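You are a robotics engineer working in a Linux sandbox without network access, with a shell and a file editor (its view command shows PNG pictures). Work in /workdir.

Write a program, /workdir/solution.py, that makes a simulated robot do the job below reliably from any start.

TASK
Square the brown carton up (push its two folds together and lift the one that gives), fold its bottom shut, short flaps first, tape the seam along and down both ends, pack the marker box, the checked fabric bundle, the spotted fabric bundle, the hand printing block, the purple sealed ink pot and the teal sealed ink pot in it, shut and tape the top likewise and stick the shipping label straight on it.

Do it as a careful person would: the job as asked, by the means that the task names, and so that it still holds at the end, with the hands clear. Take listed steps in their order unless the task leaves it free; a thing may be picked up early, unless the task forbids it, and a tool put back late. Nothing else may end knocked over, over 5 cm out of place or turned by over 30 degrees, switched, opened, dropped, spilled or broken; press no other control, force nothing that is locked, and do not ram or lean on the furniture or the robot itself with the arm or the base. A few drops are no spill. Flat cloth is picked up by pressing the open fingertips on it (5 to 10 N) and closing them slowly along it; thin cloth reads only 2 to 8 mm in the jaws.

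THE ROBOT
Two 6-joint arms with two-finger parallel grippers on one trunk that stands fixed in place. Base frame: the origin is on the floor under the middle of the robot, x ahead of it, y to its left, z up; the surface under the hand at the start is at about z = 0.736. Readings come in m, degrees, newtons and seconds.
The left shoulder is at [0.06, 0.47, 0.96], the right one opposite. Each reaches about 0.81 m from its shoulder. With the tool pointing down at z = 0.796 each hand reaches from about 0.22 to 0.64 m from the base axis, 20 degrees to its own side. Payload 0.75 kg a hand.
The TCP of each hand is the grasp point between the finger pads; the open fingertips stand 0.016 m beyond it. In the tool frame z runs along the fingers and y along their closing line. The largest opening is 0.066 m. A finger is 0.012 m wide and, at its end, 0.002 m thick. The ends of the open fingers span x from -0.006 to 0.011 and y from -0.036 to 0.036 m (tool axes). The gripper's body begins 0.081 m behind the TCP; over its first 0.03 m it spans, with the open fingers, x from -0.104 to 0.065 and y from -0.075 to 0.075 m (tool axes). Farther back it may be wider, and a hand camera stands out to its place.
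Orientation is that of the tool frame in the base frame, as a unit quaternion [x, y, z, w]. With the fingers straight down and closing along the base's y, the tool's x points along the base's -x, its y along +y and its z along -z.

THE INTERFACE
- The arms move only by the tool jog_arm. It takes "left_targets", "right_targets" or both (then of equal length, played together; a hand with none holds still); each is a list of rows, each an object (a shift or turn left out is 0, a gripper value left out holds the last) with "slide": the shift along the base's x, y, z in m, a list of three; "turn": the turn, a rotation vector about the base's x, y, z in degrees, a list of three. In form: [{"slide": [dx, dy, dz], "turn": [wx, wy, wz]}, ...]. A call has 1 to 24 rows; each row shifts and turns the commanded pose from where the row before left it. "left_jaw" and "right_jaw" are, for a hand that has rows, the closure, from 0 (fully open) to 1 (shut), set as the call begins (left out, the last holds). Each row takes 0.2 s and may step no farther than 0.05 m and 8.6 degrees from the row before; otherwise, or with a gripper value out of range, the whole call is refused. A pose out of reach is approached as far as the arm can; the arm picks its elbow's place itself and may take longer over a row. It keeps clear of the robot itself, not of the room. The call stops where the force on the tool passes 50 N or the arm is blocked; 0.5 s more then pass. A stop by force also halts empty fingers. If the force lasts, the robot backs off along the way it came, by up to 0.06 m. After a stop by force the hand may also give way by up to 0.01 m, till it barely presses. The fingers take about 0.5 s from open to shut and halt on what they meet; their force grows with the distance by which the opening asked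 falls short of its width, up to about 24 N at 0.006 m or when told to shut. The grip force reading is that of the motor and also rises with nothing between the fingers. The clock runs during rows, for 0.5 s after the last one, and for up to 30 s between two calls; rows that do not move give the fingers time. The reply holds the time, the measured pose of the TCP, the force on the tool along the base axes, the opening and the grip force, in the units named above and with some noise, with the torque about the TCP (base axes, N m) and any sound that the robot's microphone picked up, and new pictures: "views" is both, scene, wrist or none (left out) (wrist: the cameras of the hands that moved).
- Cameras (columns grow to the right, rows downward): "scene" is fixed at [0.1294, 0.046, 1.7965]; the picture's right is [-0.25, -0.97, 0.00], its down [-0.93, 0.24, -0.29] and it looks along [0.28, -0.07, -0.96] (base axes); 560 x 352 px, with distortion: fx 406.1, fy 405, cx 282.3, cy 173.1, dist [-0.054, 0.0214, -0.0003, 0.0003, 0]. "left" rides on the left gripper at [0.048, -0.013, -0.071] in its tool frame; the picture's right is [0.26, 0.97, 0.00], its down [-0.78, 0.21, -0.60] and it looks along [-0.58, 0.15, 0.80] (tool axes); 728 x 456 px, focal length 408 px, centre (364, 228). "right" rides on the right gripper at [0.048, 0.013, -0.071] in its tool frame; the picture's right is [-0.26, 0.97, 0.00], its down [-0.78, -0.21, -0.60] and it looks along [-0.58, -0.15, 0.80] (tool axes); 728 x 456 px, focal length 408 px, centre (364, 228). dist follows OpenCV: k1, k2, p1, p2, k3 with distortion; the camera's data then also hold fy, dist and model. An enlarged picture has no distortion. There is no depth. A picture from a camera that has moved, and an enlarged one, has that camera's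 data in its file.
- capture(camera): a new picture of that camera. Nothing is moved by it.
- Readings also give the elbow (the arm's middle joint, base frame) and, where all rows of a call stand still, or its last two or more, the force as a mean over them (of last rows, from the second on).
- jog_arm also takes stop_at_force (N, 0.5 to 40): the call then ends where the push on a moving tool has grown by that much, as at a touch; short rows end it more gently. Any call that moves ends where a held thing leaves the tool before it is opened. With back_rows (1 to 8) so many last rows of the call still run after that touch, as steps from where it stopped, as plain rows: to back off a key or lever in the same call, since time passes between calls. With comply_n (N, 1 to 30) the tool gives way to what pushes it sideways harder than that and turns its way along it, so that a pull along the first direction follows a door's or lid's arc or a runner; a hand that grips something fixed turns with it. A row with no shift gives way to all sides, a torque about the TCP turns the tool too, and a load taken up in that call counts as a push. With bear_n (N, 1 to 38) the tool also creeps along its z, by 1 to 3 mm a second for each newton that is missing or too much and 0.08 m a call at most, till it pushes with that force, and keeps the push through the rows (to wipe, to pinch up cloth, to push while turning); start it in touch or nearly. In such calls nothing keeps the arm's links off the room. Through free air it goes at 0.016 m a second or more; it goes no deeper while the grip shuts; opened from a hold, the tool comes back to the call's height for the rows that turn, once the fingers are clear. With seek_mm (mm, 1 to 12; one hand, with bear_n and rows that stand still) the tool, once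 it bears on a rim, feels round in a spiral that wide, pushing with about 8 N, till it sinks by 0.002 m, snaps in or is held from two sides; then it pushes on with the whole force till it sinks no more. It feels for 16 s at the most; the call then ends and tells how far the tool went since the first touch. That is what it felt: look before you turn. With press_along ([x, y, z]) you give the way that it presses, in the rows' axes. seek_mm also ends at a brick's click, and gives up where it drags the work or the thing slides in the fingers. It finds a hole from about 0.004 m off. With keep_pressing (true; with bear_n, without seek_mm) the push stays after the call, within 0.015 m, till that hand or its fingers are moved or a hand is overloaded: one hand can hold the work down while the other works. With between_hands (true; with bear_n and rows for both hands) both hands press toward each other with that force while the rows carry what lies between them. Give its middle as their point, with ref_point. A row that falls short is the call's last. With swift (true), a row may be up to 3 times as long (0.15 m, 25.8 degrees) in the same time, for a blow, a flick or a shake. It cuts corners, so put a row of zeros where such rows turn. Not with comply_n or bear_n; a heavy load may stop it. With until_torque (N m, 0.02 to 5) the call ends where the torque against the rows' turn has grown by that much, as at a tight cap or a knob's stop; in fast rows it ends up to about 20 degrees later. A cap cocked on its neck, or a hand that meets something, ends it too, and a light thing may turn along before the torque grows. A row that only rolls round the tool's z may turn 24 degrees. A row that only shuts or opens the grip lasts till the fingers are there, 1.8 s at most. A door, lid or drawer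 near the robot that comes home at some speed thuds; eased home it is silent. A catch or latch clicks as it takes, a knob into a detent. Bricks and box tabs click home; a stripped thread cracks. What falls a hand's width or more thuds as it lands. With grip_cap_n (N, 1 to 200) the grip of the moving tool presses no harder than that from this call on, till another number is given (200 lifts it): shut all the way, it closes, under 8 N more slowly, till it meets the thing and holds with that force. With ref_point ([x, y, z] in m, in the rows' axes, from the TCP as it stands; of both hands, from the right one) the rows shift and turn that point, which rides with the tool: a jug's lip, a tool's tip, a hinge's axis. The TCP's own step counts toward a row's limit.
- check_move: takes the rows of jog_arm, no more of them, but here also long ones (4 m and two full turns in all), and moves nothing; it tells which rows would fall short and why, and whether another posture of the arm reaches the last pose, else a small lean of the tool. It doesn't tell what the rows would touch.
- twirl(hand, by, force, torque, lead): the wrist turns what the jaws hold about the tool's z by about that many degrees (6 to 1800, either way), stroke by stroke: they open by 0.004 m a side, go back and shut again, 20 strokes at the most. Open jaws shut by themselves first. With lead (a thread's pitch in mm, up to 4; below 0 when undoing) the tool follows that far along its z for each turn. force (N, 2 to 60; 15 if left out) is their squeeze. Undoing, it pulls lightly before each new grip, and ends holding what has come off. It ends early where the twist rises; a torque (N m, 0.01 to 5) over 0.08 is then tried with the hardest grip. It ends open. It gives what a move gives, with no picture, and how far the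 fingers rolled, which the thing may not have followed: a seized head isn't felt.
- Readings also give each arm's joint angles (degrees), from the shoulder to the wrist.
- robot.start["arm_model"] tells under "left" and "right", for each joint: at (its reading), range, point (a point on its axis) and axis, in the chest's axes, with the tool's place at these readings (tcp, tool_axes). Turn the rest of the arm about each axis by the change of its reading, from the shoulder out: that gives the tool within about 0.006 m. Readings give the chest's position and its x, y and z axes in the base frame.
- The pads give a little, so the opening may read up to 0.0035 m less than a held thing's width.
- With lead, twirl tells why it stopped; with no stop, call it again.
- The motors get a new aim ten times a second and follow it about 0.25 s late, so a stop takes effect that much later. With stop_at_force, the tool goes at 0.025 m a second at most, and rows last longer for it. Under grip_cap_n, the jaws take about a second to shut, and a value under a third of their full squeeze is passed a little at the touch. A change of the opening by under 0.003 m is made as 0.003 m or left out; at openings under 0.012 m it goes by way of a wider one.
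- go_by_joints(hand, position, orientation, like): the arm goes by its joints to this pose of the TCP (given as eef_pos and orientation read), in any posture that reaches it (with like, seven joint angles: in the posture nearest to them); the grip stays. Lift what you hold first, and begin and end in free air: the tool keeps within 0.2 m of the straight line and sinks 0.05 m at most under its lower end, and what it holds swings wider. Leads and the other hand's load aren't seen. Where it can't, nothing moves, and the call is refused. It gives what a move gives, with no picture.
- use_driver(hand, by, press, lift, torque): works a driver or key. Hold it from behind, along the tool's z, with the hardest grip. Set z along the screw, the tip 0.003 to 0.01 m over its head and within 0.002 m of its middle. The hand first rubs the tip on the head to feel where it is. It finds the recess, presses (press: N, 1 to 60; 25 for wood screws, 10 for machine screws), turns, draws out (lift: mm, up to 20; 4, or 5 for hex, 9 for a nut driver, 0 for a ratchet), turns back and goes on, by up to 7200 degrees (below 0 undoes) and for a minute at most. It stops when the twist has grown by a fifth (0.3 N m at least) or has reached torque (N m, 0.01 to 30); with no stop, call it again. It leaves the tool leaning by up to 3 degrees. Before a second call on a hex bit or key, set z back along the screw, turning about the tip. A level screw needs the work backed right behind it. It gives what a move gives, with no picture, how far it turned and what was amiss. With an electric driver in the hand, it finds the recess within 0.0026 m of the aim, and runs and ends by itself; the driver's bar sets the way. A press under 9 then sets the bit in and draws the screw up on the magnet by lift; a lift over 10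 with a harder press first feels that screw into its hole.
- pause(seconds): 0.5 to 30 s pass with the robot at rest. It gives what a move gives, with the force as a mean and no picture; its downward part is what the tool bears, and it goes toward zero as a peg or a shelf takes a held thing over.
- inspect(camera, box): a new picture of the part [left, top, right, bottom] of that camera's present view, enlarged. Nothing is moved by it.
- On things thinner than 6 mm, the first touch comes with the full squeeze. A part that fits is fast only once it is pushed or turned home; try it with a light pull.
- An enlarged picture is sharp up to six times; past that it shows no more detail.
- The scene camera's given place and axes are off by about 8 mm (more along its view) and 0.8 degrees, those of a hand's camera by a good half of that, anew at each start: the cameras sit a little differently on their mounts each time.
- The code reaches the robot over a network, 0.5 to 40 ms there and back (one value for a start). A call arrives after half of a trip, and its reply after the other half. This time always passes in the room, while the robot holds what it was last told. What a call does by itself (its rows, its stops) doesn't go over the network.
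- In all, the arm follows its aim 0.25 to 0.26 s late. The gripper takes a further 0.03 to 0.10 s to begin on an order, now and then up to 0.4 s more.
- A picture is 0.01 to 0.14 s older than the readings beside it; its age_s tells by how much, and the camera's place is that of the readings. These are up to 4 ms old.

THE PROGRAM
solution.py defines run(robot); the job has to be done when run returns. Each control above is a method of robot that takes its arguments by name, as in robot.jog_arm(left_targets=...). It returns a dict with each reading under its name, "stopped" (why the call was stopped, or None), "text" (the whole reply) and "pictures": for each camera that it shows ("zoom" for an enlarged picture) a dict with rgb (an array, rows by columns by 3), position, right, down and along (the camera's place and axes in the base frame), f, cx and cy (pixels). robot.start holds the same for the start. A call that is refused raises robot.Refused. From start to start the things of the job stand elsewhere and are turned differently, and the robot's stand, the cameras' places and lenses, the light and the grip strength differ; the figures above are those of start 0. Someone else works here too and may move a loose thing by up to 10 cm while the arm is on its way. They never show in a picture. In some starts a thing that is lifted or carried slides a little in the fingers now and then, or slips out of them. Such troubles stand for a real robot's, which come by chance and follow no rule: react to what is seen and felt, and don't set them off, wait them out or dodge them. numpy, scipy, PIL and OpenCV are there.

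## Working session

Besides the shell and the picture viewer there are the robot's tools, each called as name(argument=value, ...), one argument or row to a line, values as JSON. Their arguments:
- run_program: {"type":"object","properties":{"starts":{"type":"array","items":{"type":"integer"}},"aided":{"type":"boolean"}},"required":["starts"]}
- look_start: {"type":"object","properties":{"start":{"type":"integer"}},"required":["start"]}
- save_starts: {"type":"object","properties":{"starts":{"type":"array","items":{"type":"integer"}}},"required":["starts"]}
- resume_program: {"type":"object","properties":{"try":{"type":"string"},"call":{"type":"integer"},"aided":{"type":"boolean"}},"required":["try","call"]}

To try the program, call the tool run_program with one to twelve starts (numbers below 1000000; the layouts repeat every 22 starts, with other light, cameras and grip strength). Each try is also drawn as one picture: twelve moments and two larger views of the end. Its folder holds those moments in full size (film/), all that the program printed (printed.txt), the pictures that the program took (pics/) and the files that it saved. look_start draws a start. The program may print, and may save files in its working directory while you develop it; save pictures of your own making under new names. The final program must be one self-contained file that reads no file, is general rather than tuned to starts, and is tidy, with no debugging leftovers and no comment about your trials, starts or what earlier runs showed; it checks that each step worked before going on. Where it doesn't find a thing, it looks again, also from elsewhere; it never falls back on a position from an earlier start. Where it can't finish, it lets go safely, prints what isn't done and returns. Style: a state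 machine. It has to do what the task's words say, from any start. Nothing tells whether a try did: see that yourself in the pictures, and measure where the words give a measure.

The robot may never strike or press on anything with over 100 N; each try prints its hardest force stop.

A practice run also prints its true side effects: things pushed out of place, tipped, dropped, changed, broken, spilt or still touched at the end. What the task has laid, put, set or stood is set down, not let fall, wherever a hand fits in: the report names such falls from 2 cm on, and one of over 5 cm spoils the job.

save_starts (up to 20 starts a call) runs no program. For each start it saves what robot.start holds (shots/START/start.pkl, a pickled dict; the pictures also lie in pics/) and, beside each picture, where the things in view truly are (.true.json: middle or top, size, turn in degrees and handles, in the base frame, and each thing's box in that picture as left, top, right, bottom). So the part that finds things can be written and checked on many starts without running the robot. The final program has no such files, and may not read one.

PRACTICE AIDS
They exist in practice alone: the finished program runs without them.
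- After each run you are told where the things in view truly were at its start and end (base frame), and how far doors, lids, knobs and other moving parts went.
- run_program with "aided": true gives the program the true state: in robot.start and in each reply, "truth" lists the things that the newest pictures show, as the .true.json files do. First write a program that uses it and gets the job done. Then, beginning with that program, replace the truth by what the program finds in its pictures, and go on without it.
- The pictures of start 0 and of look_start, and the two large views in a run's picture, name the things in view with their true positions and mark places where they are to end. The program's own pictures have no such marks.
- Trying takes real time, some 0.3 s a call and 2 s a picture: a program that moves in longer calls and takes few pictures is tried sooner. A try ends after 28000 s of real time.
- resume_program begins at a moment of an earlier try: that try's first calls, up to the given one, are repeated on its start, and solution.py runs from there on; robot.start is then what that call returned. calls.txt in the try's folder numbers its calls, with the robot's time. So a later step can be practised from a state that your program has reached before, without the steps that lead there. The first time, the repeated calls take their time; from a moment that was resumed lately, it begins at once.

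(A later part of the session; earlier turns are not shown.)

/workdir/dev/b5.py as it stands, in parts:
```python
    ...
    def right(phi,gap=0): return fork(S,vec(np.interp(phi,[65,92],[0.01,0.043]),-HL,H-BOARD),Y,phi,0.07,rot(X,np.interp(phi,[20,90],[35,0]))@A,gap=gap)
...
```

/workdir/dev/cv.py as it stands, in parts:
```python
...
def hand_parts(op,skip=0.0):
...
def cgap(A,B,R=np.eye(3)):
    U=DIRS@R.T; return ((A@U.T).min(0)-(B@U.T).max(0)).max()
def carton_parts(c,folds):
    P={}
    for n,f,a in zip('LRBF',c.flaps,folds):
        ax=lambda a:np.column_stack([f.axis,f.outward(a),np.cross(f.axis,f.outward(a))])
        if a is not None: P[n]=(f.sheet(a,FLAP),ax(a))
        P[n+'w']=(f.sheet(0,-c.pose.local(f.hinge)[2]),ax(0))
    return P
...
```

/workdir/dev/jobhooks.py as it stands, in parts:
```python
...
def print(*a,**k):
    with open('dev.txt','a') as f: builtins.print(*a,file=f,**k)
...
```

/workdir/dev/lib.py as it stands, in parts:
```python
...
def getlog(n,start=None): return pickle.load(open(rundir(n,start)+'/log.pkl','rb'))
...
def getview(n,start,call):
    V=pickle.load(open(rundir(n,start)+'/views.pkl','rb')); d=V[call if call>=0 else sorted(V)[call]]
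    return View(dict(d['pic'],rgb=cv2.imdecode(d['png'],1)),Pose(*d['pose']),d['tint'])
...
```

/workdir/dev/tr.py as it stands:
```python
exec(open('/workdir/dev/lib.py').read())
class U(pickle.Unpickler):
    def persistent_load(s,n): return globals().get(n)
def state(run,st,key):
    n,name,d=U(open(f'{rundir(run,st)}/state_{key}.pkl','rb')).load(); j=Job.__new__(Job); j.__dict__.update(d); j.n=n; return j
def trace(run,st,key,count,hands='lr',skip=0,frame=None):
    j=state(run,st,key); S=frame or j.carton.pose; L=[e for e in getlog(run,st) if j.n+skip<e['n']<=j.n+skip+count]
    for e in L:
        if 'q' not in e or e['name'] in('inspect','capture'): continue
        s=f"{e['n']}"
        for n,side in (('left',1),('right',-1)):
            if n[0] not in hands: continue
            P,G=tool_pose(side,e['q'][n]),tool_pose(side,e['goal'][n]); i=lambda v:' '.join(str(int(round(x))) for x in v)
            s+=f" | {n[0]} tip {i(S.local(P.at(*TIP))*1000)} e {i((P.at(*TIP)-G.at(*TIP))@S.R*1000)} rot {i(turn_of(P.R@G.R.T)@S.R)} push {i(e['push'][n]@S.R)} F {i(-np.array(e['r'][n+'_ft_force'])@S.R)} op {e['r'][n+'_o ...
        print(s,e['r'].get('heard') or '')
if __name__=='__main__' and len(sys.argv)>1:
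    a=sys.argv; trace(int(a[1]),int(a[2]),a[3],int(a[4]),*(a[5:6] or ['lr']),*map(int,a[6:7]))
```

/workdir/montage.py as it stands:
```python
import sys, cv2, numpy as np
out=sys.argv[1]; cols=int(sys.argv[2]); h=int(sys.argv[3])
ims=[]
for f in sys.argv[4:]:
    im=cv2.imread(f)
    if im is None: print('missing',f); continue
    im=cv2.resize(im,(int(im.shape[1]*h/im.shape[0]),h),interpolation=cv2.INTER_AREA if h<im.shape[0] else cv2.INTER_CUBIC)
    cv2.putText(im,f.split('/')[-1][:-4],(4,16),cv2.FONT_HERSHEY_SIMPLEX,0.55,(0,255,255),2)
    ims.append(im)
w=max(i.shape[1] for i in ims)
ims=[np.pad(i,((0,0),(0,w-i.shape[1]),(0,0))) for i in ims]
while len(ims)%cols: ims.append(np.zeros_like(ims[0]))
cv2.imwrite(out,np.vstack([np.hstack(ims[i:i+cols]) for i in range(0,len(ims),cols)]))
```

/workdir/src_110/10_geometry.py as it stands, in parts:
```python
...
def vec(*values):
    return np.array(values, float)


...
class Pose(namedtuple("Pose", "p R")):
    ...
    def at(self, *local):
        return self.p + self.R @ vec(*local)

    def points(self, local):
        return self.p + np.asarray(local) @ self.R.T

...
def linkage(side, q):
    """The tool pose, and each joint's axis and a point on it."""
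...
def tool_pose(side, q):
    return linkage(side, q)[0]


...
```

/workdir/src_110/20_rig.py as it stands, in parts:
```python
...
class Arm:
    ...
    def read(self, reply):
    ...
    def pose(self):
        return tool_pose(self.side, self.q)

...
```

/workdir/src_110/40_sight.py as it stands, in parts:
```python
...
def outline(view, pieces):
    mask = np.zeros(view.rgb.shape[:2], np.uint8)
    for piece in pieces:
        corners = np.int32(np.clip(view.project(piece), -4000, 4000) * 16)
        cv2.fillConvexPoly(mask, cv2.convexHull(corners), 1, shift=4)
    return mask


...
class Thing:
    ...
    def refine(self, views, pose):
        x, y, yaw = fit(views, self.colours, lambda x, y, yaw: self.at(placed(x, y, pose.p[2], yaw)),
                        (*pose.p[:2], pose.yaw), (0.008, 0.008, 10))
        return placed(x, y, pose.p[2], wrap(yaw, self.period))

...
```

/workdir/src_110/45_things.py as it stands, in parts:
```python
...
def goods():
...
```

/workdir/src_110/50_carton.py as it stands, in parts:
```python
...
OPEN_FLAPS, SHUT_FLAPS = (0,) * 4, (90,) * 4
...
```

```bash
cd /workdir; ls runs/110_start3/film runs/110_start3/*.png; sed -n 148,160p runs/110_start3/calls.txt | cut -c1-60; for s in 4 17 0 11 13 15 18; do echo -- $s; for k in fold_right fold_right1; do [ -f runs/110_start$s/state_$k.pkl ] && python3 dev/tr.py 110 $s $k 4 lr 7 | sed -E 's/rot [-0-9 ]+push [-0-9 ]+//g' | cut -c1-130 | head -3; done; done
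```

```text
runs/110_start3/film.png
runs/110_start3/s181_give_up.png

runs/110_start3/film:
00_0s.png
01_21s.png
02_41s.png
03_63s.png
04_83s.png
05_99s.png
06_111s.png
07_135s.png
08_163s.png
09_194s.png
10_227s.png
11_255s.png
148 213.3 s jog_arm
149 214.2 s jog_arm
150 215.1 s jog_arm
151 216.0 s jog_arm
152 217.0 s jog_arm
153 219.5 s jog_arm
154 222.9 s jog_arm
155 223.6 s jog_arm
156 224.9 s jog_arm
157 226.9 s jog_arm
158 228.8 s jog_arm
159 233.3 s jog_arm
160 234.0 s go_by_joints
-- 4
156 | l tip 85 66 192 e -1 0 0 F -2 -1 0 op 2.3 | r tip -14 -61 199 e 3 -2 5 F 4 6 -11 op 0.0 
157 | l tip 84 68 192 e 0 2 0 F -9 4 -4 op 3.0 | r tip -15 -59 194 e 2 0 0 F -1 0 -6 op 0.0 
158 | l tip 82 68 190 e -1 2 -1 F -6 4 -7 op 2.8 | r tip -15 -59 193 e 2 0 -1 F -1 0 -6 op 0.0 
565 | l tip 86 70 109 e 0 -1 0 F -6 3 3 op 2.3 | r tip -17 -61 111 e 1 -1 -1 F 5 5 -7 op 0.0 
566 | l tip 83 70 109 e -2 0 -1 F -9 5 -2 op 2.8 | r tip -17 -61 111 e 1 -1 -1 F 5 4 -7 op 0.0 
567 | l tip 80 71 107 e -3 1 -2 F -2 2 -11 op 2.8 | r tip -17 -61 109 e 1 -1 -3 F 4 4 -5 op 0.0 
-- 17
151 | l tip 86 67 191 e 0 -1 0 F -1 2 3 op 2.2 | r tip -11 -61 200 e 6 -1 6 F 3 5 -11 op 0.0 
152 | l tip 85 71 192 e 0 2 0 F -10 5 -4 op 3.3 | r tip -12 -60 199 e 6 -1 5 F 1 3 -10 op 0.0 
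153 | l tip 84 74 190 e 2 5 -1 F -7 3 -7 op 3.0 | r tip -14 -60 195 e 4 0 1 F -1 1 -6 op 0.0 
613 | l tip 88 68 109 e -1 -2 -1 F -7 5 3 op 2.2 | r tip -20 -63 110 e 0 -2 -2 F 6 4 -8 op 0.0 
614 | l tip 85 69 108 e -2 -1 -2 F -11 9 2 op 3.0 | r tip -20 -63 110 e 0 -2 -2 F 6 5 -7 op 0.0 
615 | l tip 82 70 107 e -2 1 -4 F -1 1 -12 op 3.0 | r tip -20 -62 109 e 0 -2 -2 F 7 6 -5 op 0.0 
-- 0
152 | l tip 87 70 191 e 0 1 0 F -12 5 -1 op 2.7 | r tip -16 -60 196 e 2 -1 3 F 4 5 -10 op 0.0 
153 | l tip 85 72 192 e 0 4 0 F -11 5 -4 op 4.1 | r tip -16 -60 195 e 2 0 1 F 5 3 -8 op 0.0 
154 | l tip 84 74 192 e 2 6 1 F -8 2 -7 op 3.2 | r tip -17 -60 192 e 1 0 -2 F 2 1 -6 op 0.0 
588 | l tip 86 67 109 e -1 -1 0 F -1 2 2 op 2.6 | r tip -20 -62 112 e 1 -1 0 F 3 3 -7 op 0.0 
589 | l tip 84 68 109 e -1 -1 -1 F -11 7 1 op 3.2 | r tip -21 -62 110 e 0 -1 -2 F 6 5 -8 op 0.0 
590 | l tip 81 69 108 e -2 0 -1 F -4 3 -11 op 3.9 | r tip -21 -62 110 e 0 -1 -2 F 3 4 -6 op 0.0 
-- 11
151 | l tip 85 69 190 e -2 0 -1 F -5 3 1 op 2.8 | r tip -17 -60 194 e 1 0 0 F 5 5 -8 op 0.0 
152 | l tip 84 70 191 e -1 1 -1 F -11 6 -2 op 3.1 | r tip -17 -60 192 e 1 -1 -1 F 4 5 -8 op 0.0 
153 | l tip 84 75 192 e 1 6 0 F -6 1 -10 op 3.1 | r tip -18 -59 192 e 0 0 -2 F 5 3 -5 op 0.0 
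588 | l tip 86 69 110 e -1 0 0 F 1 0 1 op 2.2 | r tip -22 -63 109 e 1 -2 -3 F 6 5 -7 op 0.0 
589 | l tip 84 69 110 e -1 0 0 F -9 5 0 op 2.5 | r tip -21 -62 109 e 2 -1 -2 F 3 3 -7 op 0.0 
590 | l tip 81 69 108 e -2 0 -2 F -2 1 -13 op 2.8 | r tip -21 -62 109 e 2 -1 -2 F 2 4 -5 op 0.0 
-- 13
153 | l tip 89 67 194 e 0 0 3 F -17 9 -3 op 2.3 | r tip -14 -62 195 e 3 -3 1 F 5 4 -10 op 0.0 
154 | l tip 86 68 195 e 0 1 3 F -12 6 -5 op 3.1 | r tip -16 -62 191 e 1 -2 -2 F 1 1 -6 op 0.0 
155 | l tip 84 69 192 e 0 2 0 F -9 6 -1 op 2.7 | r tip -16 -62 190 e 1 -2 -4 F 1 1 -5 op 0.0 
-- 15
153 | l tip 87 70 193 e 1 1 2 F 4 -5 1 op 2.6 | r tip -14 -59 201 e 3 0 7 F 4 7 -12 op 0.0 
154 | l tip 86 72 193 e 2 4 2 F -12 6 -3 op 3.3 | r tip -16 -58 194 e 1 1 0 F 1 1 -5 op 0.0 
155 | l tip 84 72 192 e 2 3 1 F -8 3 -4 op 3.7 | r tip -17 -59 193 e 1 1 -1 F 0 2 -5 op 0.0 
-- 18
155 | l tip 87 68 191 e 1 1 0 F -10 4 -1 op 2.9 | r tip -16 -60 195 e 1 -1 1 F 3 5 -7 op 0.0 
156 | l tip 86 70 191 e 1 2 -1 F -9 4 -5 op 3.8 | r tip -16 -60 193 e 1 -1 0 F 2 2 -6 op 0.0 
157 | l tip 83 71 191 e 0 3 0 F -7 4 -5 op 2.9 | r tip -16 -61 193 e 2 -1 -1 F 2 2 -6 op 0.0 
```

```bash
cd /workdir; sed -n 28,50p runs/110_start13/dev.txt | cut -c1-140; python3 dev/tr.py 110 13 take_gun 14 r | cut -c1-140; sed -n 29,42p runs/110_start11/dev.txt | cut -c1-140;  sed -n 89,104p runs/110_start17/dev.txt | cut -c1-140; grep -h 'tape g' runs/110_start*/dev.txt
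```

```text
       
== 192 take_gun t=281 k=0.68
    tape g scene [-8. -3.] 1 hand [-15.   2.] 8 sh 0.51
206 STOPPED stopped in row 5 (right hand): the force on the tool passed its limit at 50 N (the readings are from
take_gun: stopped in row 5 (right hand): the force on the tool passed its limit at 50 N (the readings are from after the stop); the commande
== 206 review_flaps t=300 k=0.68
      lid l lag [-0. -1. -1.]
      card 0.73 table 0.007   220  seen [ 0.458 -0.087] 49 th 90/92 err [ 3.  4. -0.] 1.0 t90 bb88 fb88
      site off 13 4
== 220 take_gun1 t=324 k=0.68
    tape g scene [-8. -5.] 1 hand [-3.  3.] 8 sh 0.49
take_gun: the tape gun has been moved
== 228 review_flaps1 t=334 k=0.68
      lid l lag [ 2.  1. -1.]
      card 0.72 table 0.004   238  seen [ 0.445 -0.086] 42 th 90/89 err [ 4.  1. -0.] 0.8 t88 bb89 fb88
      site off 5 -3
== 238 take_gun2 t=351 k=0.68
    tape g scene [-8. -5.] 1 hand [2. 4.] 9 sh 0.53
take_gun: the tape gun has been moved
== 247 review_flaps2 t=362 k=0.68
      card 0.97 table 0.017   262  seen [ 0.445 -0.081] 38 th 90/None err [ 4.  3. -0.] 1.1 t90 
      site off 2 -7
== 262 retake_back_flap t=390 k=0.68
195 | r tip 17 -226 352 e 0 -1 -1 rot 0 0 0 push 0 0 0 F 10 -5 -1 op 44.9 
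196 | r tip -31 -298 334 e 2 -1 0 rot 0 0 0 push 0 0 0 F 0 1 -1 op 44.9 
197 | r tip 7 -259 267 e -1 0 0 rot 0 0 0 push 0 0 0 F 9 -4 -1 op 44.9 
198 | r tip -39 -240 56 e -2 -2 1 rot 0 0 0 push 0 0 0 F -3 1 -4 op 44.9 
199 | r tip -38 -240 53 e -2 -2 -2 rot 0 1 0 push 0 0 0 F 6 -2 -5 op 44.9 
200 | r tip -37 -239 53 e -1 -1 -1 rot 0 0 0 push 0 0 0 F -10 6 10 op 44.9 
201 | r tip -36 -240 56 e 0 -2 1 rot 0 -1 0 push 0 0 0 F -12 6 10 op 44.9 
203 | r tip -37 -239 31 e 0 -1 4 rot 0 0 0 push 0 0 0 F 8 -2 -7 op 44.9 
204 | r tip -35 -240 9 e 1 -2 4 rot 0 0 0 push 0 0 0 F 8 -3 -6 op 44.9 
205 | r tip -34 -239 8 e 2 -1 3 rot 0 0 0 push 0 0 0 F 5 0 -6 op 22.6 
206 | r tip -49 -236 12 e -12 2 -43 rot 1 4 0 push 0 0 0 F -3 2 0 op 22.2 
       
== 190 take_gun t=282 k=0.68
    tape g scene [-8. -9.] 1 hand [-13. -15.] -7 sh 0.68
take_gun: the tape gun has been moved
== 198 review_flaps t=290 k=0.68
      lid l lag [-5. -6.  0.]
      card 0.73 table 0.020   208  seen [ 0.415 -0.055] 51 th 90/89 err [3. 6. 1.] 1.0 t90 
      site off 9 1
== 208 take_gun1 t=307 k=0.68
    tape g scene [-8. -9.] 1 hand [-13. -15.] -7 sh 0.68
== 221 tape_near_end t=326 k=0.68
   gun err [6. 6. 7.] 81
   near end rips 2 snaps 0 calls 7 [  -1. -133.   -7.]
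== 235 tape_seam t=344 k=0.68
== 467 take_good4 t=698 k=0.73
      card 0.76 table 0.029   468  seen [ 0.387 -0.002] 3 th 90/None err [2. 0. 0.] -0.4 t90 
      site off 3 1
    hand p scene [-2.  2.] 0 hand [1. 3.] 1 sh 0.85
478 STOPPED stopped in row 5 (left hand): the held thing left the tool; the commanded pose is now the measured o
take_good: stopped in row 5 (left hand): the held thing left the tool; the commanded pose is now the measured one
== 478 review_good t=712 k=0.73
      card 0.76 table 0.029   486  seen [ 0.387 -0.002] 3 th 90/None err [2. 0. 0.] -0.4 t90 
      site off 3 1
== 486 take_good5 t=725 k=0.73
      card 0.76 table 0.029   487  seen [ 0.387 -0.002] 3 th 90/None err [2. 0. 0.] -0.4 t90 
      site off 3 1
    hand p scene [-3.  1.] -1 hand [-1.  2.] 1 sh 0.87
== 502 stow_good3 t=742 k=0.73
    cc [-0.1  0.4 -0.2]
    in: mark [ 34. -54.  19.] 0 chec [37. 62. 25.] 0 spot [-37.  66.  25.] 0 hand [-36. -69.  31.] 0 
    tape g scene [2. 1.] 0 hand [ 1. -2.] -2 sh 0.80
    tape g scene [2. 2.] 0 hand [ 2. -1.] -2 sh 0.80
    tape g scene [-8. -9.] 1 hand [-13. -15.] -7 sh 0.68
take_gun: the tape gun has been moved
    tape g scene [-8. -9.] 1 hand [-13. -15.] -7 sh 0.68
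    tape g scene [-7. -9.] 2 hand [-11. -15.] -6 sh 0.69
    tape g scene [-8. -3.] 1 hand [-15.   2.] 8 sh 0.51
    tape g scene [-8. -5.] 1 hand [-3.  3.] 8 sh 0.49
take_gun: the tape gun has been moved
    tape g scene [-8. -5.] 1 hand [2. 4.] 9 sh 0.53
take_gun: the tape gun has been moved
    tape g scene [-0.  1.] 0 hand [0. 0.] 1 sh 0.64
    tape g scene [-1.  1.] 0 hand [-1. -0.] 0 sh 0.63
    tape g scene [-3. -3.] 0 hand [-4. -6.] -2 sh 0.78
    tape g scene [-3. -3.] 1 hand [-5. -6.] -2 sh 0.79
    tape g scene [-3. -3.] 1 hand [-5. -6.] 0 sh 0.79
    tape g scene [ 3. -1.] 0 hand [ 3. -1.] 1 sh 0.81
    tape g scene [ 4. -2.] 1 hand [ 5. -0.] 2 sh 0.81
```

```bash
cd /workdir; cat dev/cv.py | head -20; ls runs/110_start13/film runs/110_start13/pics | tr '\n' ' ' | cut -c1-1500; sed -n 203,222p runs/110_start13/calls.txt | tr '\n' ';'
```

```text
exec(open('/workdir/dev/tr.py').read().replace("__name__=='__main__'","False"))
def hand_parts(op,skip=0.0):
    P={}
    for s in (1,-1):
        pts=[]
        for d in (skip,0.06,0.065,0.09):
            w,t=np.interp(d,[0,0.065],[0.006,0.027]),np.interp(d,[0,0.06],[0.002,0.027])
            pts+=[(0.0025*(1-d/0.09)+x,s*(op/2+y),d) for x in (-w,w) for y in (0,t)]
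        P['f+' if s>0 else 'f-']=pts
    P['rail']=brick((-0.018,-0.075,0.09),(0.018,0.075,0.114)); P['cam']=brick((0.03,-0.026,0.086),(0.064,0.026,0.108))
    P['block']=[(x,y,d) for x,d in ((-0.106,0.112),(-0.115,0.133),(-0.075,0.152),(-0.03,0.125),(-0.03,0.15)) for y in (-0.024,0.024)]
    P['wrist']=brick((-0.038,-0.032,0.114),(0.03,0.032,0.24))
    return {k:np.array(v,float)*vec(1,1,-1)+TIP*UP for k,v in P.items()}
_c=np.array([heading(a) for a in range(0,360,3)]); _r=np.random.default_rng(0).normal(size=(500,3))
DIRS=np.vstack([_c,_c[:,[2,0,1]],_c[:,[1,2,0]],_r/np.linalg.norm(_r,axis=1)[:,None]])
def cgap(A,B,R=np.eye(3)):
    U=DIRS@R.T; return ((A@U.T).min(0)-(B@U.T).max(0)).max()
def carton_parts(c,folds):
    P={}
    for n,f,a in zip('LRBF',c.flaps,folds):
runs/110_start13/film: 00_0s.png 01_28s.png 02_56s.png 03_82s.png 04_105s.png 05_134s.png 06_181s.png 07_226s.png 08_281s.png 09_350s.png 10_439s.png 11_525s.png  runs/110_start13/pics: 000_left.json 000_left.png 000_right.json 000_right.png 000_scene.json 000_scene.png 005_left.json 005_left.png 005_right.json 005_right.png 007_left.json 007_left.png 007_right.json 007_right.png 010_left.json 010_left.png 010_right.json 010_right.png 012_left.json 012_left.png 012_right.json 012_right.png 015_left.json 015_left.png 015_right.json 015_right.png 017_left.json 017_left.png 017_right.json 017_right.png 020_left.json 020_left.png 020_right.json 020_right.png 024_left.json 024_left.png 024_right.json 024_right.png 026_left.json 026_left.png 026_right.json 026_right.png 029_left.json 029_left.png 029_right.json 029_right.png 032_left.json 032_left.png 032_right.json 032_right.png 034_left.json 034_left.png 034_right.json 034_right.png 038_left.json 038_left.png 038_right.json 038_right.png 041_left.json 041_left.png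 041_right.json 041_right.png 043_zoom.json 043_zoom.png 044_zoom.json 044_zoom.png 045_zoom.json 045_zoom.png 046_zoom.json 046_zoom.png 047_zoom.json 047_zoom.png 048_zoom.json 048_zoom.png 049_zoom.json 049_zoom.png 050_zoom.json 050_zoom.png 051_zoom.json 051_zoom.png 053_zoom.json 053_zoom.png 054_zoom.json 054_zoom.png 055_zoom.json 055_zoom.png 056_zoom.json 056_zoom.png 057_zoom.json 057_zoom.png 058_zoom.json 058_zoom.png 059_zoom.json 059_zoom.png 060_zoom.json
203 294.0 s jog_arm;204 296.5 s jog_arm;205 297.9 s jog_arm;206 299.6 s jog_arm;207 303.4 s jog_arm;208 306.5 s jog_arm;209 307.2 s jog_arm;210 308.6 s jog_arm;211 310.8 s jog_arm;212 312.1 s jog_arm;213 313.4 s jog_arm;214 315.2 s jog_arm;215 316.5 s jog_arm;216 317.7 s go_by_joints;217 322.2 s jog_arm;218 322.9 s go_by_joints;219 323.8 s jog_arm;220 323.8 s inspect;221 324.0 s inspect;222 324.1 s inspect;
```

```bash
cd /workdir; cat dev/lib.py | tail -14; cat > tmp/a.py <<'EOF'
exec(open('/workdir/dev/cv.py').read())
def drawn(im,v,pieces,col):
    cv2.drawContours(im,cv2.findContours(outline(v,pieces),1,2)[0],-1,col,1); return im
ims=[]
for st,key,ns in ((13,'review_flaps',(194,202)),(11,'review_flaps',(192,198))):
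    j=state(110,st,key)
    for n in ns:
        v=getview(110,st,n); im=v.rgb.copy(); drawn(im,v,j.gun.at(j.gun.pose),(0,255,255)); drawn(im,v,j.gun.at(j.gun.refine([v],j.gun.pose)),(0,0,255)); ims.append(cv2.resize(im,(728,456)))
cv2.imwrite('/workdir/tmp/m.png',np.vstack([np.hstack(ims[:2]),np.hstack(ims[2:])])[:,:,::-1])
EOF
python3 tmp/a.py
```

```text
    ims=[np.pad(i,((0,h-i.shape[0]),(0,w-i.shape[1]),(0,0))) for i in ims]
    while len(ims)%cols: ims.append(np.zeros_like(ims[0]))
    return np.vstack([np.hstack(ims[i:i+cols]) for i in range(0,len(ims),cols)])
def getview(n,start,call):
    V=pickle.load(open(rundir(n,start)+'/views.pkl','rb')); d=V[call if call>=0 else sorted(V)[call]]
    return View(dict(d['pic'],rgb=cv2.imdecode(d['png'],1)),Pose(*d['pose']),d['tint'])
COL=dict(table=(0,90,0),grey=(90,90,90),card=(200,140,60),tape=(255,200,0),red=(255,0,0),blue=(0,0,255),teal=(0,200,200),purple=(160,0,255),pink=(255,120,200),green=(0,255,0),lilac=(200,180,255),white=(255,255,255))
def classes(v):
    im=np.zeros_like(v.rgb)
    for k,c in COL.items(): im[v.colours[k]]=c
    return im
def drawn(v,pieces,col=(0,255,255),im=None):
    im=v.rgb.copy() if im is None else im
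    cv2.drawContours(im,cv2.findContours(outline(v,pieces),1,2)[0],-1,col,1); return im
```

View /workdir/tmp/m.png

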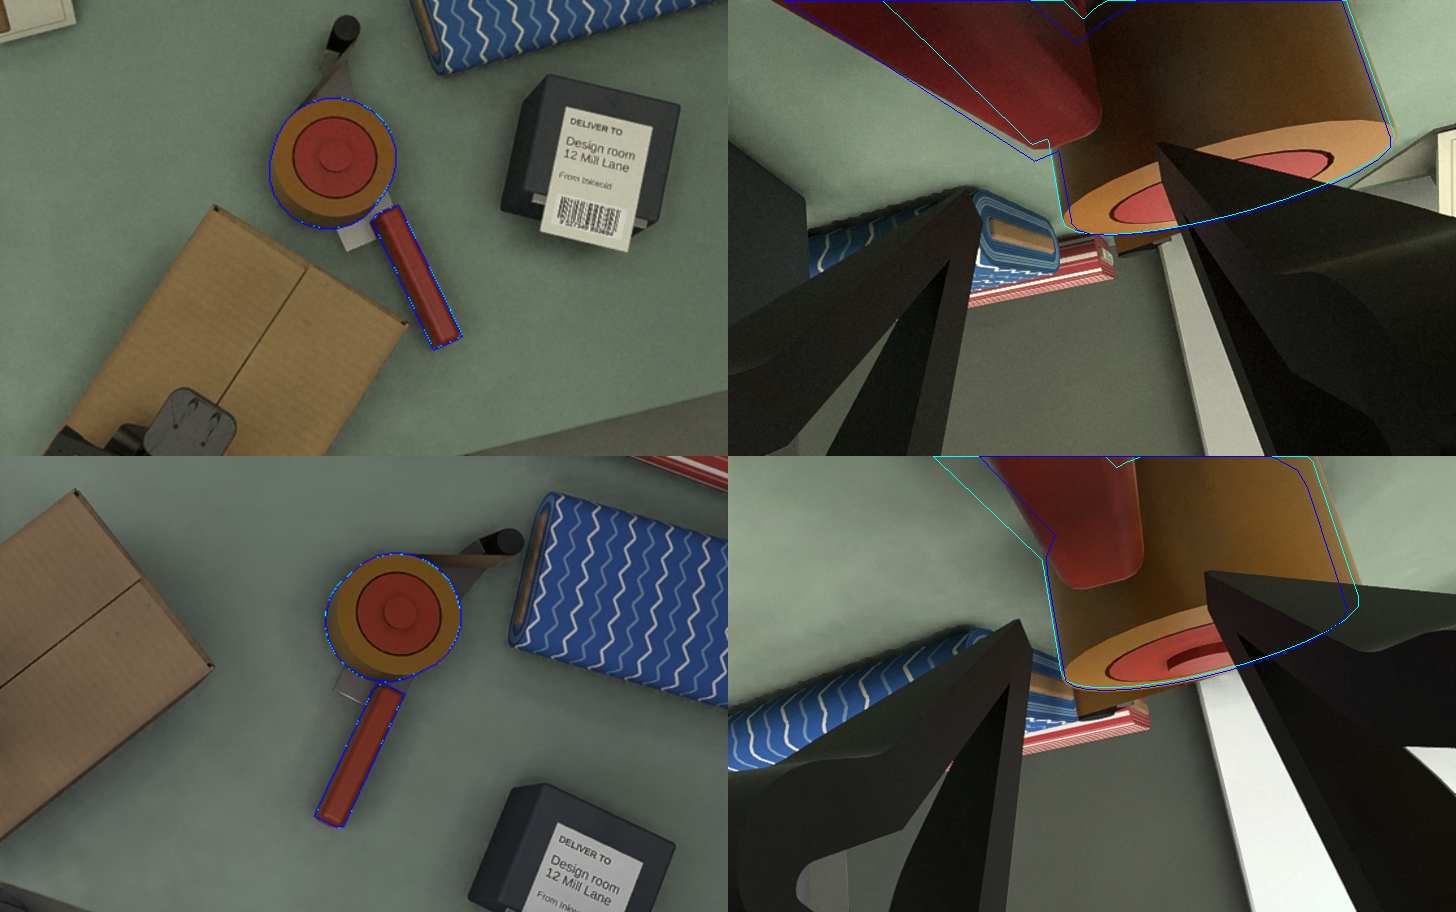

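```bash
cd /workdir; cat > tmp/a.py <<'EOF'
exec(open('/workdir/dev/cv.py').read())
L=getlog(110,13)
for e in L[202:207]:
    print(e['n'],e['q']['right'].round(),e['goal']['right'].round(),e['r']['right_ft_force'],e['r']['right_ft_torque'])
print(L[205]['r']['text'][:420])
j=state(110,13,'review_flaps'); P=tool_pose(-1,L[204]['q']['right'])
cp=carton_parts(j.carton,SHUT_FLAPS)
for k,v in hand_parts(0.022).items(): print(k,[f'{n}{cgap(P.points(v),c)*1000:.0f}' for n,c in cp.items() if cgap(P.points(v),c)<0.05],P.points(v)[:,2].min()-j.table)
print(linkage(-1,L[204]['q']['right'])[2].round(3), j.gun.pose.p,j.gun.pose.yaw,j.label.pose.p)
for st in (4,17,0,3,11,13,15,18):
    j=state(110,st,'line_up'); T={}
    for e in getlog(110,st)[:60]:
        for t in e['r'].get('truth') or []: T[t['name']+(str(round(t['centre'][0],2)) if 'pot' in t['name'] else '')]=t
    s=f'{st:2d} '
    for th in [j.goods[0],j.goods[1],j.goods[3],j.gun,j.label]:
        t=[t for n,t in T.items() if n[-7:]==th.name[-7:] and (n[0]==th.name[0] or th is j.gun)][0]; off=vec(-0.1415,0.0505,0)*(th is j.gun)
        s+=f" {th.name[:4]} {((th.pose.at(*off)-t['centre'])*1000).round()[:2]}"
    print(s,'table',round((j.table-T['brown carton']['foot_top_z'][0])*1000,1),'R',j.right.error[:6].round(1))
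EOF
python3 tmp/a.py
```

```text
203 [ 25.  42.  92. 107. -14. -92.] [ 25.  43.  92. 106. -14. -92.] [-6.5, -5.1, 7.1] [0.0, 0.19, -0.19]
204 [ 25.  45.  92.  97. -13. -83.] [ 25.  46.  92.  96. -13. -82.] [-7.3, -4.5, 6.0] [-0.06, 0.07, -0.07]
205 [ 25.  45.  92.  96. -13. -82.] [ 25.  46.  92.  96. -13. -82.] [-3.0, -3.5, 5.5] [-0.11, 0.36, -0.16]
206 [  24.   43.   92.  118.  -14. -105.] [  25.   39.   93.  118.  -15. -105.] [2.9, 1.0, 0.0] [-0.05, 0.2, -0.04]
207 [  25.   23.   78.  121.  -15. -107.] [  25.   21.   80.  118.  -15. -105.] [7.5, 2.5, -8.0] [0.0, 0.21, 0.0]
clock: 299.6
left_eef_pos: [0.4107, -0.051, 0.9518]
left_orientation: [0.332, 0.893, -0.096, 0.289]
left_ft_force: [-3.4, 4.5, 0.5]
left_ft_torque: [-0.26, -0.04, -0.09]
left_opening: 0.0359
left_grip_force: 0.2
left_joint angles: [59.9, 35.7, 0.0, 64.7, -16.7, 47.2, 26.9]
left_elbow: [0.1721, 0.277, 1.169]
right_eef_pos: [0.6036, -0.2655, 0.7693]
right_orientation: [-0.063, 0.938, 0.018, 0.34]
right_ft_force: [2.9, Traceback (most recent call last):
  File "/workdir/tmp/a.py", line 8, in <module>
    for k,v in hand_parts(0.022).items(): print(k,[f'{n}{cgap(P.points(v),c)*1000:.0f}' for n,c in cp.items() if cgap(P.points(v),c)<0.05],P.points(v)[:,2].min()-j.table)
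                                                                                                                 ~~~~^^^^^^^^^^^^^^^
  File "<string>", line 17, in cgap
ValueError: setting an array element with a sequence. The requested array has an inhomogeneous shape after 1 dimensions. The detected shape was (2,) + inhomogeneous part.
```

```bash
cd /workdir; cat src/30_calibration.py
```

```text
# ------------------------------------------------------------- calibration
# The joints' zeros and the cameras' mounts are off. They are found by matching features between pictures
# taken in many postures and adjusting the errors and the features' places until all pictures agree.

PARKED = vec(-15, -32, 112, 0, 100, -15)
SURVEY = np.array([
    (-9, 14, 120, 77, 86, -42), (-4, 2, 143, 104, 63, -46), (-14, -16, 131, 91, 54, 63), (-9, -1, 125, 105, 50, 69),
    (31, 24, 50, 43, 93, 77), (22, 36, 33, 45, 107, 78), (62, -4, 92, -28, 63, 138), (61, -5, 146, -101, 52, 37),
    (36, 45, 27, -16, 111, -37), (49, 23, 47, -20, 96, -109), (69, -2, 98, -75, 71, -126),
    (62, -13, 131, -98, 40, -118), (25, -10, 105, 0, 70, 0), (5, 0, 100, 10, 100, -20)], float)
ERROR_SPREAD = np.r_[np.tile([4.0] * 5 + [2.0] + [0.004] * 3 + [0.4] * 3, 2), [0.008] * 3 + [0.8] * 3]


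class Shot:
    """A picture's features, and how its camera's pose follows from the errors (left arm, right arm, scene)."""

    def __init__(self, picture, arm=None):
        self.picture, self.stated = picture, stated_pose(picture)
        self.side, self.q = (arm.side, arm.read_q) if arm else (0, None)
        self.columns = {1: slice(0, 12), -1: slice(12, 24), 0: slice(24, 30)}[self.side]
        grey = cv2.cvtColor(picture["rgb"], cv2.COLOR_RGB2GRAY)
        grey = cv2.convertScaleAbs(grey, alpha=220 / max(np.percentile(grey, 99), 60))
        lit = cv2.erode(cv2.morphologyEx(grey, cv2.MORPH_CLOSE, np.ones((15, 15), np.uint8)), np.ones((9, 9), np.uint8))
        points, marks = cv2.SIFT_create(1500, contrastThreshold=0.025).detectAndCompute(grey, np.uint8(lit > 50))
        pixels = np.array([point.pt for point in points]).reshape(-1, 2) + 0.25
        self.xy = (pixels - vec(picture["cx"], picture["cy"])) / picture["f"]
        self.marks = np.sqrt(marks / marks.sum(1, keepdims=True)) if len(points) else np.zeros((0, 128))

    def pose(self, errors):
        if self.side:
            return hand_camera(self.side, self.q, self.stated, errors[self.columns])
        return scene_camera(self.stated, errors[self.columns])

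    def slopes(self, errors):
        """How the camera shifts and turns (in radians) with each error."""
        slopes, degree = np.zeros((6, 30)), math.radians(1)
        if self.side:
            tool, axes, points = linkage(self.side, self.q + errors[self.columns][:6])
            none = np.zeros((3, 3))
            slopes[:, self.columns] = np.block([[np.cross(axes, self.pose(errors).p - points).T * degree, tool.R, none],
                                                [axes.T * degree, none, tool.R * degree]])
        else:
            slopes[:, self.columns] = np.diag([1, 1, 1, degree, degree, degree])
        return slopes

    def rays(self, errors):
        rays = np.c_[self.xy, np.ones(len(self.xy))] @ self.pose(errors).R.T
        return rays / np.linalg.norm(rays, axis=1, keepdims=True)

    def view(self, errors):
        return View(self.picture, self.pose(errors))


def matches(a, b, errors):
    """Pairs of features that look alike and fit one relative pose of the two cameras."""
    if min(len(a.xy), len(b.xy)) < 10 or a.side == b.side == 0:
        return []
    likeness = a.marks @ b.marks.T
    best = np.argpartition(-likeness, 1, axis=1)[:, :2]
    gaps = np.sqrt(np.maximum(2 - 2 * np.take_along_axis(likeness, best, 1), 0))
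    mutual = likeness.argmax(0)[best[:, 0]] == np.arange(len(best))
    i = np.flatnonzero(mutual & (gaps[:, 0] < 0.75 * gaps[:, 1]))
    j = best[i, 0]
    across = np.cross(a.rays(errors)[i], b.rays(errors)[j])
    near = np.abs(across @ (a.pose(errors).p - b.pose(errors).p)) < 0.1 * np.linalg.norm(across, axis=1)
    i, j = i[near], j[near]
    if len(i) < 10:
        return []
    fitting = cv2.findEssentialMat(a.xy[i], b.xy[j], np.eye(3), cv2.RANSAC, 0.999, 0.0025)[1]
    if fitting is None or np.count_nonzero(fitting) < 10:
        return []
    return zip(i[fitting.ravel() > 0], j[fitting.ravel() > 0])


def landmarks(shots, errors):
    """Places of features seen in several shots, and their sightings as rows (shot, landmark, x, y)."""
    first = np.cumsum([0] + [len(shot.xy) for shot in shots])
    links = np.array([(first[m] + i, first[n] + j) for m, a in enumerate(shots) for n, b in enumerate(shots[:m])
                      for i, j in matches(a, b, errors)]).reshape(-1, 2)
    graph = sparse.coo_matrix((np.ones(len(links)), links.T), shape=(first[-1], first[-1]))
    group = sparse.csgraph.connected_components(graph, directed=False)[1]
    owner = np.repeat(np.arange(len(shots)), np.diff(first))
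    xy, rays = np.vstack([shot.xy for shot in shots]), np.vstack([shot.rays(errors) for shot in shots])
    eyes = np.array([shot.pose(errors).p for shot in shots])[owner]
    places, sightings = [], []
    for label in np.flatnonzero(np.bincount(group) >= 3):
        members = np.flatnonzero(group == label)
        across = np.eye(3) - rays[members, :, None] * rays[members, None, :]
        if len(set(owner[members])) < len(members) or np.linalg.eigvalsh(across.sum(0))[0] < 0.02:
            continue
        place = np.linalg.solve(across.sum(0), np.einsum("nij,nj->i", across, eyes[members]))
        if 0.2 < place[0] < 1.3 and 0.6 < place[2] < 1.4:
            sightings += [(owner[k], len(places), *xy[k]) for k in members]
            places.append(place)
    return np.array(places), np.array(sightings).reshape(-1, 4)


def adjust(shots):
    """The errors that make the shots agree, and the number of well fitting sightings in each shot."""
    errors = np.zeros(30)
    places, sightings = landmarks(shots, errors)
    if len(places) < 30:
        return errors, np.zeros(len(shots))
    shot_of, place_of = sightings[:, :2].astype(int).T
    sharpness = np.array([min(shot.picture["f"], 700) for shot in shots])[shot_of]
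    for step in range(30):
        poses = [shot.pose(errors) for shot in shots]
        axes = np.array([pose.R for pose in poses])[shot_of]
        offset = places[place_of] - np.array([pose.p for pose in poses])[shot_of]
        seen = np.einsum("nji,nj->ni", axes, offset)
        depth = np.maximum(seen[:, 2:], 0.03)
        miss = (seen[:, :2] / depth - sightings[:, 2:]) * sharpness[:, None]
        weight = 1 / (1 + (miss ** 2).sum(1) / max(1.2, 40 * 0.75 ** step) ** 2)
        lens = np.concatenate([np.broadcast_to(np.eye(2), (len(seen), 2, 2)), -(seen[:, :2] / depth)[..., None]], 2)
        by_place = np.einsum("nab,ncb->nac", lens, axes) * (sharpness[:, None] / depth)[..., None]
        by_pose = np.concatenate([-by_place, np.cross(by_place, offset[:, None])], 2)
        by_error = by_pose @ np.array([shot.slopes(errors) for shot in shots])[shot_of]
        slopes = np.concatenate([by_place, by_error, miss[..., None]], 2)
        own = np.zeros((len(places), 3, 34))
        np.add.at(own, place_of, np.einsum("n,nai,naj->nij", weight, by_place, slopes))
        solved = np.linalg.solve(own[:, :, :3] + 10 * np.eye(3), own[:, :, 3:])
        reduced = (np.einsum("n,nai,naj->ij", weight, by_error, slopes[..., 3:], optimize=True)
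                   - np.einsum("pai,paj->ij", own[:, :, 3:33], solved))
        prior = 4 / ERROR_SPREAD ** 2
        change = -np.linalg.solve(reduced[:, :30] + np.diag(prior), reduced[:, 30] + prior * errors)
        errors = errors + change
        places = places - solved[:, :, 30] - solved[:, :, :30] @ change
    return errors, np.bincount(shot_of[np.linalg.norm(miss, axis=1) < 2], minlength=len(shots))


def survey(rig, postures):
    """Shots from both hands in the given postures, then from the scene camera with the arms parked."""
    shots = []
    for q in postures:
        rig.swing({arm: q for arm in rig.arms})
        rig.hold(*rig.arms, rows=2, views="wrist")
        shots += [Shot(rig.reply["pictures"][arm.name], arm) for arm in rig.arms]
    rig.swing({arm: PARKED for arm in rig.arms})
    for centre in ((0.77, 0.1, 0.86), (0.77, -0.1, 0.86), (0.55, 0.32, 0.75), (0.38, 0.32, 0.75), (0.43, -0.05, 0.75),
                   (0.45, -0.45, 0.78), (0.7, -0.55, 0.78), (0.87, 0.48, 0.78)):
        shots.append(Shot(rig.enlarge(vec(*centre), 0.13)))
    return shots


def calibrate(rig):
    """Find and apply the errors, and learn how the table looks to each camera. Returns the views taken."""
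    shots = survey(rig, SURVEY)
    errors, sightings = adjust(shots)
    if np.median(sightings) < 30:
        shots += survey(rig, SURVEY + vec(4, -3, 0, 6, -4, 10))
        errors, sightings = adjust(shots)
    if np.median(sightings) < 15:
        raise Trouble("the cameras' pictures do not fit together")
    for arm, error in zip(rig.arms, errors[:24].reshape(2, 12)):
        arm.goal_q, arm.error = arm.goal_q + error[:6] - arm.error[:6], error
    rig.scene_error = errors[24:]
    views = {side: [shot.view(errors) for shot in shots if shot.side == side] for side in (1, -1, 0)}
    rig.left.tint, rig.right.tint, rig.scene_tint = tints = [table_tint(group) for group in views.values()]
    for group, tint in zip(views.values(), tints):
        for view in group:
            view.tint = tint
    return views[1] + views[-1]
```

```bash
cd /workdir; sed -n 20,34p dev/cv.py; sed -i 's/^for k,v in hand_parts.*$//' tmp/a.py; python3 tmp/a.py | tail -15
```

```text
    for n,f,a in zip('LRBF',c.flaps,folds):
        ax=lambda a:np.column_stack([f.axis,f.outward(a),np.cross(f.axis,f.outward(a))])
        if a is not None: P[n]=(f.sheet(a,FLAP),ax(a))
        P[n+'w']=(f.sheet(0,-c.pose.local(f.hinge)[2]),ax(0))
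    return P
def worst(pose,op,parts,skip=0.02,ignore=()):
    H={k:pose.points(v) for k,v in hand_parts(op,skip).items()}; best=(9,'')
    for n,(B,R) in parts.items():
        U=DIRS@R.T; m=(B@U.T).max(0)
        for k,A in H.items():
            if k+n in ignore or k[0]+n in ignore: continue
            g=((A@U.T).min(0)-m).max()
            if g<best[0]: best=(g,k+n)
    return best
def w(*a,**k): g,n=worst(*a,**k); return f'{g*1000:.0f}{n}'
right_ft_force: [2.9, 
[[ 0.06  -0.47   0.96 ]
 [ 0.06  -0.47   0.96 ]
 [ 0.292 -0.363  1.128]
 [ 0.478 -0.278  0.909]
 [ 0.478 -0.278  0.909]
 [ 0.478 -0.278  0.909]] [ 0.7927 -0.2427  0.7715] 17.494638427820945 [ 0.6237 -0.4343  0.8188]
 4  mark [-4.  0.] chec [-4.  1.] hand [-3.  0.] tape [-4.  1.] ship [-3.  2.] table -0.9 R [-0.7  0.1  0.5  1.8 -0.3 -2.4]
17  mark [ 1. -3.] chec [ 1. -3.] hand [ 1. -2.] tape [ 0. -1.] ship [-1. -0.] table -0.9 R [-0.6 -0.1  0.5  1.2 -0.8 -2.7]
 0  mark [-3. -1.] chec [-3.  0.] hand [-2.  0.] tape [-2. -1.] ship [-3. -1.] table 0.3 R [ 0.3  0.3 -0.3 -1.4  1.6 -0.9]
 3  mark [ 5. -2.] chec [ 4. -1.] hand [ 3. -1.] tape [-0. -1.] ship [-2.  0.] table -0.7 R [-2.4 -0.5  0.5  5.9  0.1 -2.9]
11  mark [-2. 11.] chec [-7.  5.] hand [-3.  9.] tape [11.  6.] ship [11.  3.] table -0.2 R [ 1.3  0.1 -0.6 -0.9 -1.3 -0.9]
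13  mark [-0.  5.] chec [-1.  1.] hand [1. 4.] tape [76. 16.] ship [8. 6.] table 1.8 R [ 0.   0.1 -0.3  1.4 -2.  -0.9]
15  mark [-1.  1.] chec [-2.  0.] hand [-1.  1.] tape [ 3. -1.] ship [ 3. -2.] table 1.6 R [ 1.9  0.4 -0.5 -4.6 -0.7 -2. ]
18  mark [-1.  5.] chec [-2.  2.] hand [-1.  2.] tape [3. 2.] ship [5. 2.] table -0.7 R [ 1.   0.1  0.2 -1.8 -1.6  1.3]
```

```bash
cd /workdir; cat > tmp/a.py <<'EOF'
exec(open('/workdir/dev/cv.py').read())
G=pickle.load(open("/workdir/tmp/guns.pkl","rb"))
for n in range(20): print(n,np.round(G[n]['gun'],2) if G[n]['gun'] else None,np.round(G[n]['edge'],2)[[0,3]],end=' | ' if n%2==0 else '\n')
for k in ('line_up','review_flaps','review_flaps1'): j=state(110,13,k); print(j.gun.pose.p,j.gun.pose.yaw)
last=None
for e in getlog(110,13):
    for t in e['r'].get('truth') or []:
        if 'gun' in t['name'] and t['centre']!=last: print(e['n'],t['centre'],t['yaw'],t.get('size')); last=t['centre']
EOF
python3 tmp/a.py; python3 montage.py tmp/m.png 2 500 runs/110_start13/film/09_350s.png runs/110_start13/film/08_281s.png
```

```text
0 [ 0.6  -0.39  0.76  2.8 ] [0.25 0.  ] | 1 [ 0.66 -0.34  0.76  9.22] [0.28 5.  ]
2 [ 0.65 -0.37  0.76  6.06] [0.28 2.5 ] | 3 [ 0.71 -0.3   0.77  8.41] [0.28 5.  ]
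4 [ 0.7  -0.35  0.76  2.24] [0.25 5.5 ] | 5 [ 0.62 -0.39  0.76  1.95] [ 0.27 -1.5 ]
6 [ 0.59 -0.41  0.77 -1.12] [ 0.27 -5.  ] | 7 [ 0.6  -0.41  0.77  1.25] [ 0.26 -2.5 ]
8 [ 0.65 -0.3   0.77 10.3 ] [0.26 6.  ] | 9 [ 0.65 -0.34  0.76  1.33] [0.28 3.  ]
10 [  0.58  -0.44   0.77 -10.05] [ 0.26 -4.5 ] | 11 [  0.64  -0.46   0.76 -14.95] [ 0.26 -6.  ]
12 [ 0.63 -0.37  0.76 -0.43] [0.27 0.  ] | 13 [ 0.79 -0.26  0.77 15.64] [0.35 7.  ]
14 None [0.27 5.5 ] | 15 [ 0.6  -0.44  0.76  0.  ] [ 0.28 -6.  ]
16 [ 0.61 -0.39  0.76  2.51] [ 0.27 -1.5 ] | 17 [ 0.61 -0.47  0.76 -8.36] [ 0.28 -6.5 ]
18 [ 0.58 -0.44  0.76 -0.22] [ 0.25 -5.5 ] | 19 [ 0.64 -0.35  0.77  5.19] [0.28 1.5 ]
[ 0.6052 -0.1198  0.7728] 154.75218045745635
[ 0.7927 -0.2427  0.7715] 17.494638427820945
[ 0.7923 -0.2669  0.7715] 9.717217598037566
3 [0.636, -0.242, 0.771] 16.0 [0.307, 0.125, 0.058]
205 [0.638, -0.245, 0.771] 9.0 [0.307, 0.125, 0.058]
206 [0.627, -0.254, 0.774] 8.0 [0.307, 0.125, 0.058]
207 [0.685, -0.228, 1.116] 4.0 [0.307, 0.125, 0.058]
208 [0.637, -0.248, 0.825] 7.0 [0.307, 0.125, 0.058]
209 [0.635, -0.246, 0.819] 8.0 [0.307, 0.125, 0.058]
210 [0.636, -0.247, 0.792] 8.0 [0.307, 0.125, 0.058]
211 [0.635, -0.247, 0.774] 8.0 [0.307, 0.125, 0.058]
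212 [0.637, -0.247, 0.771] 9.0 [0.307, 0.125, 0.058]
```

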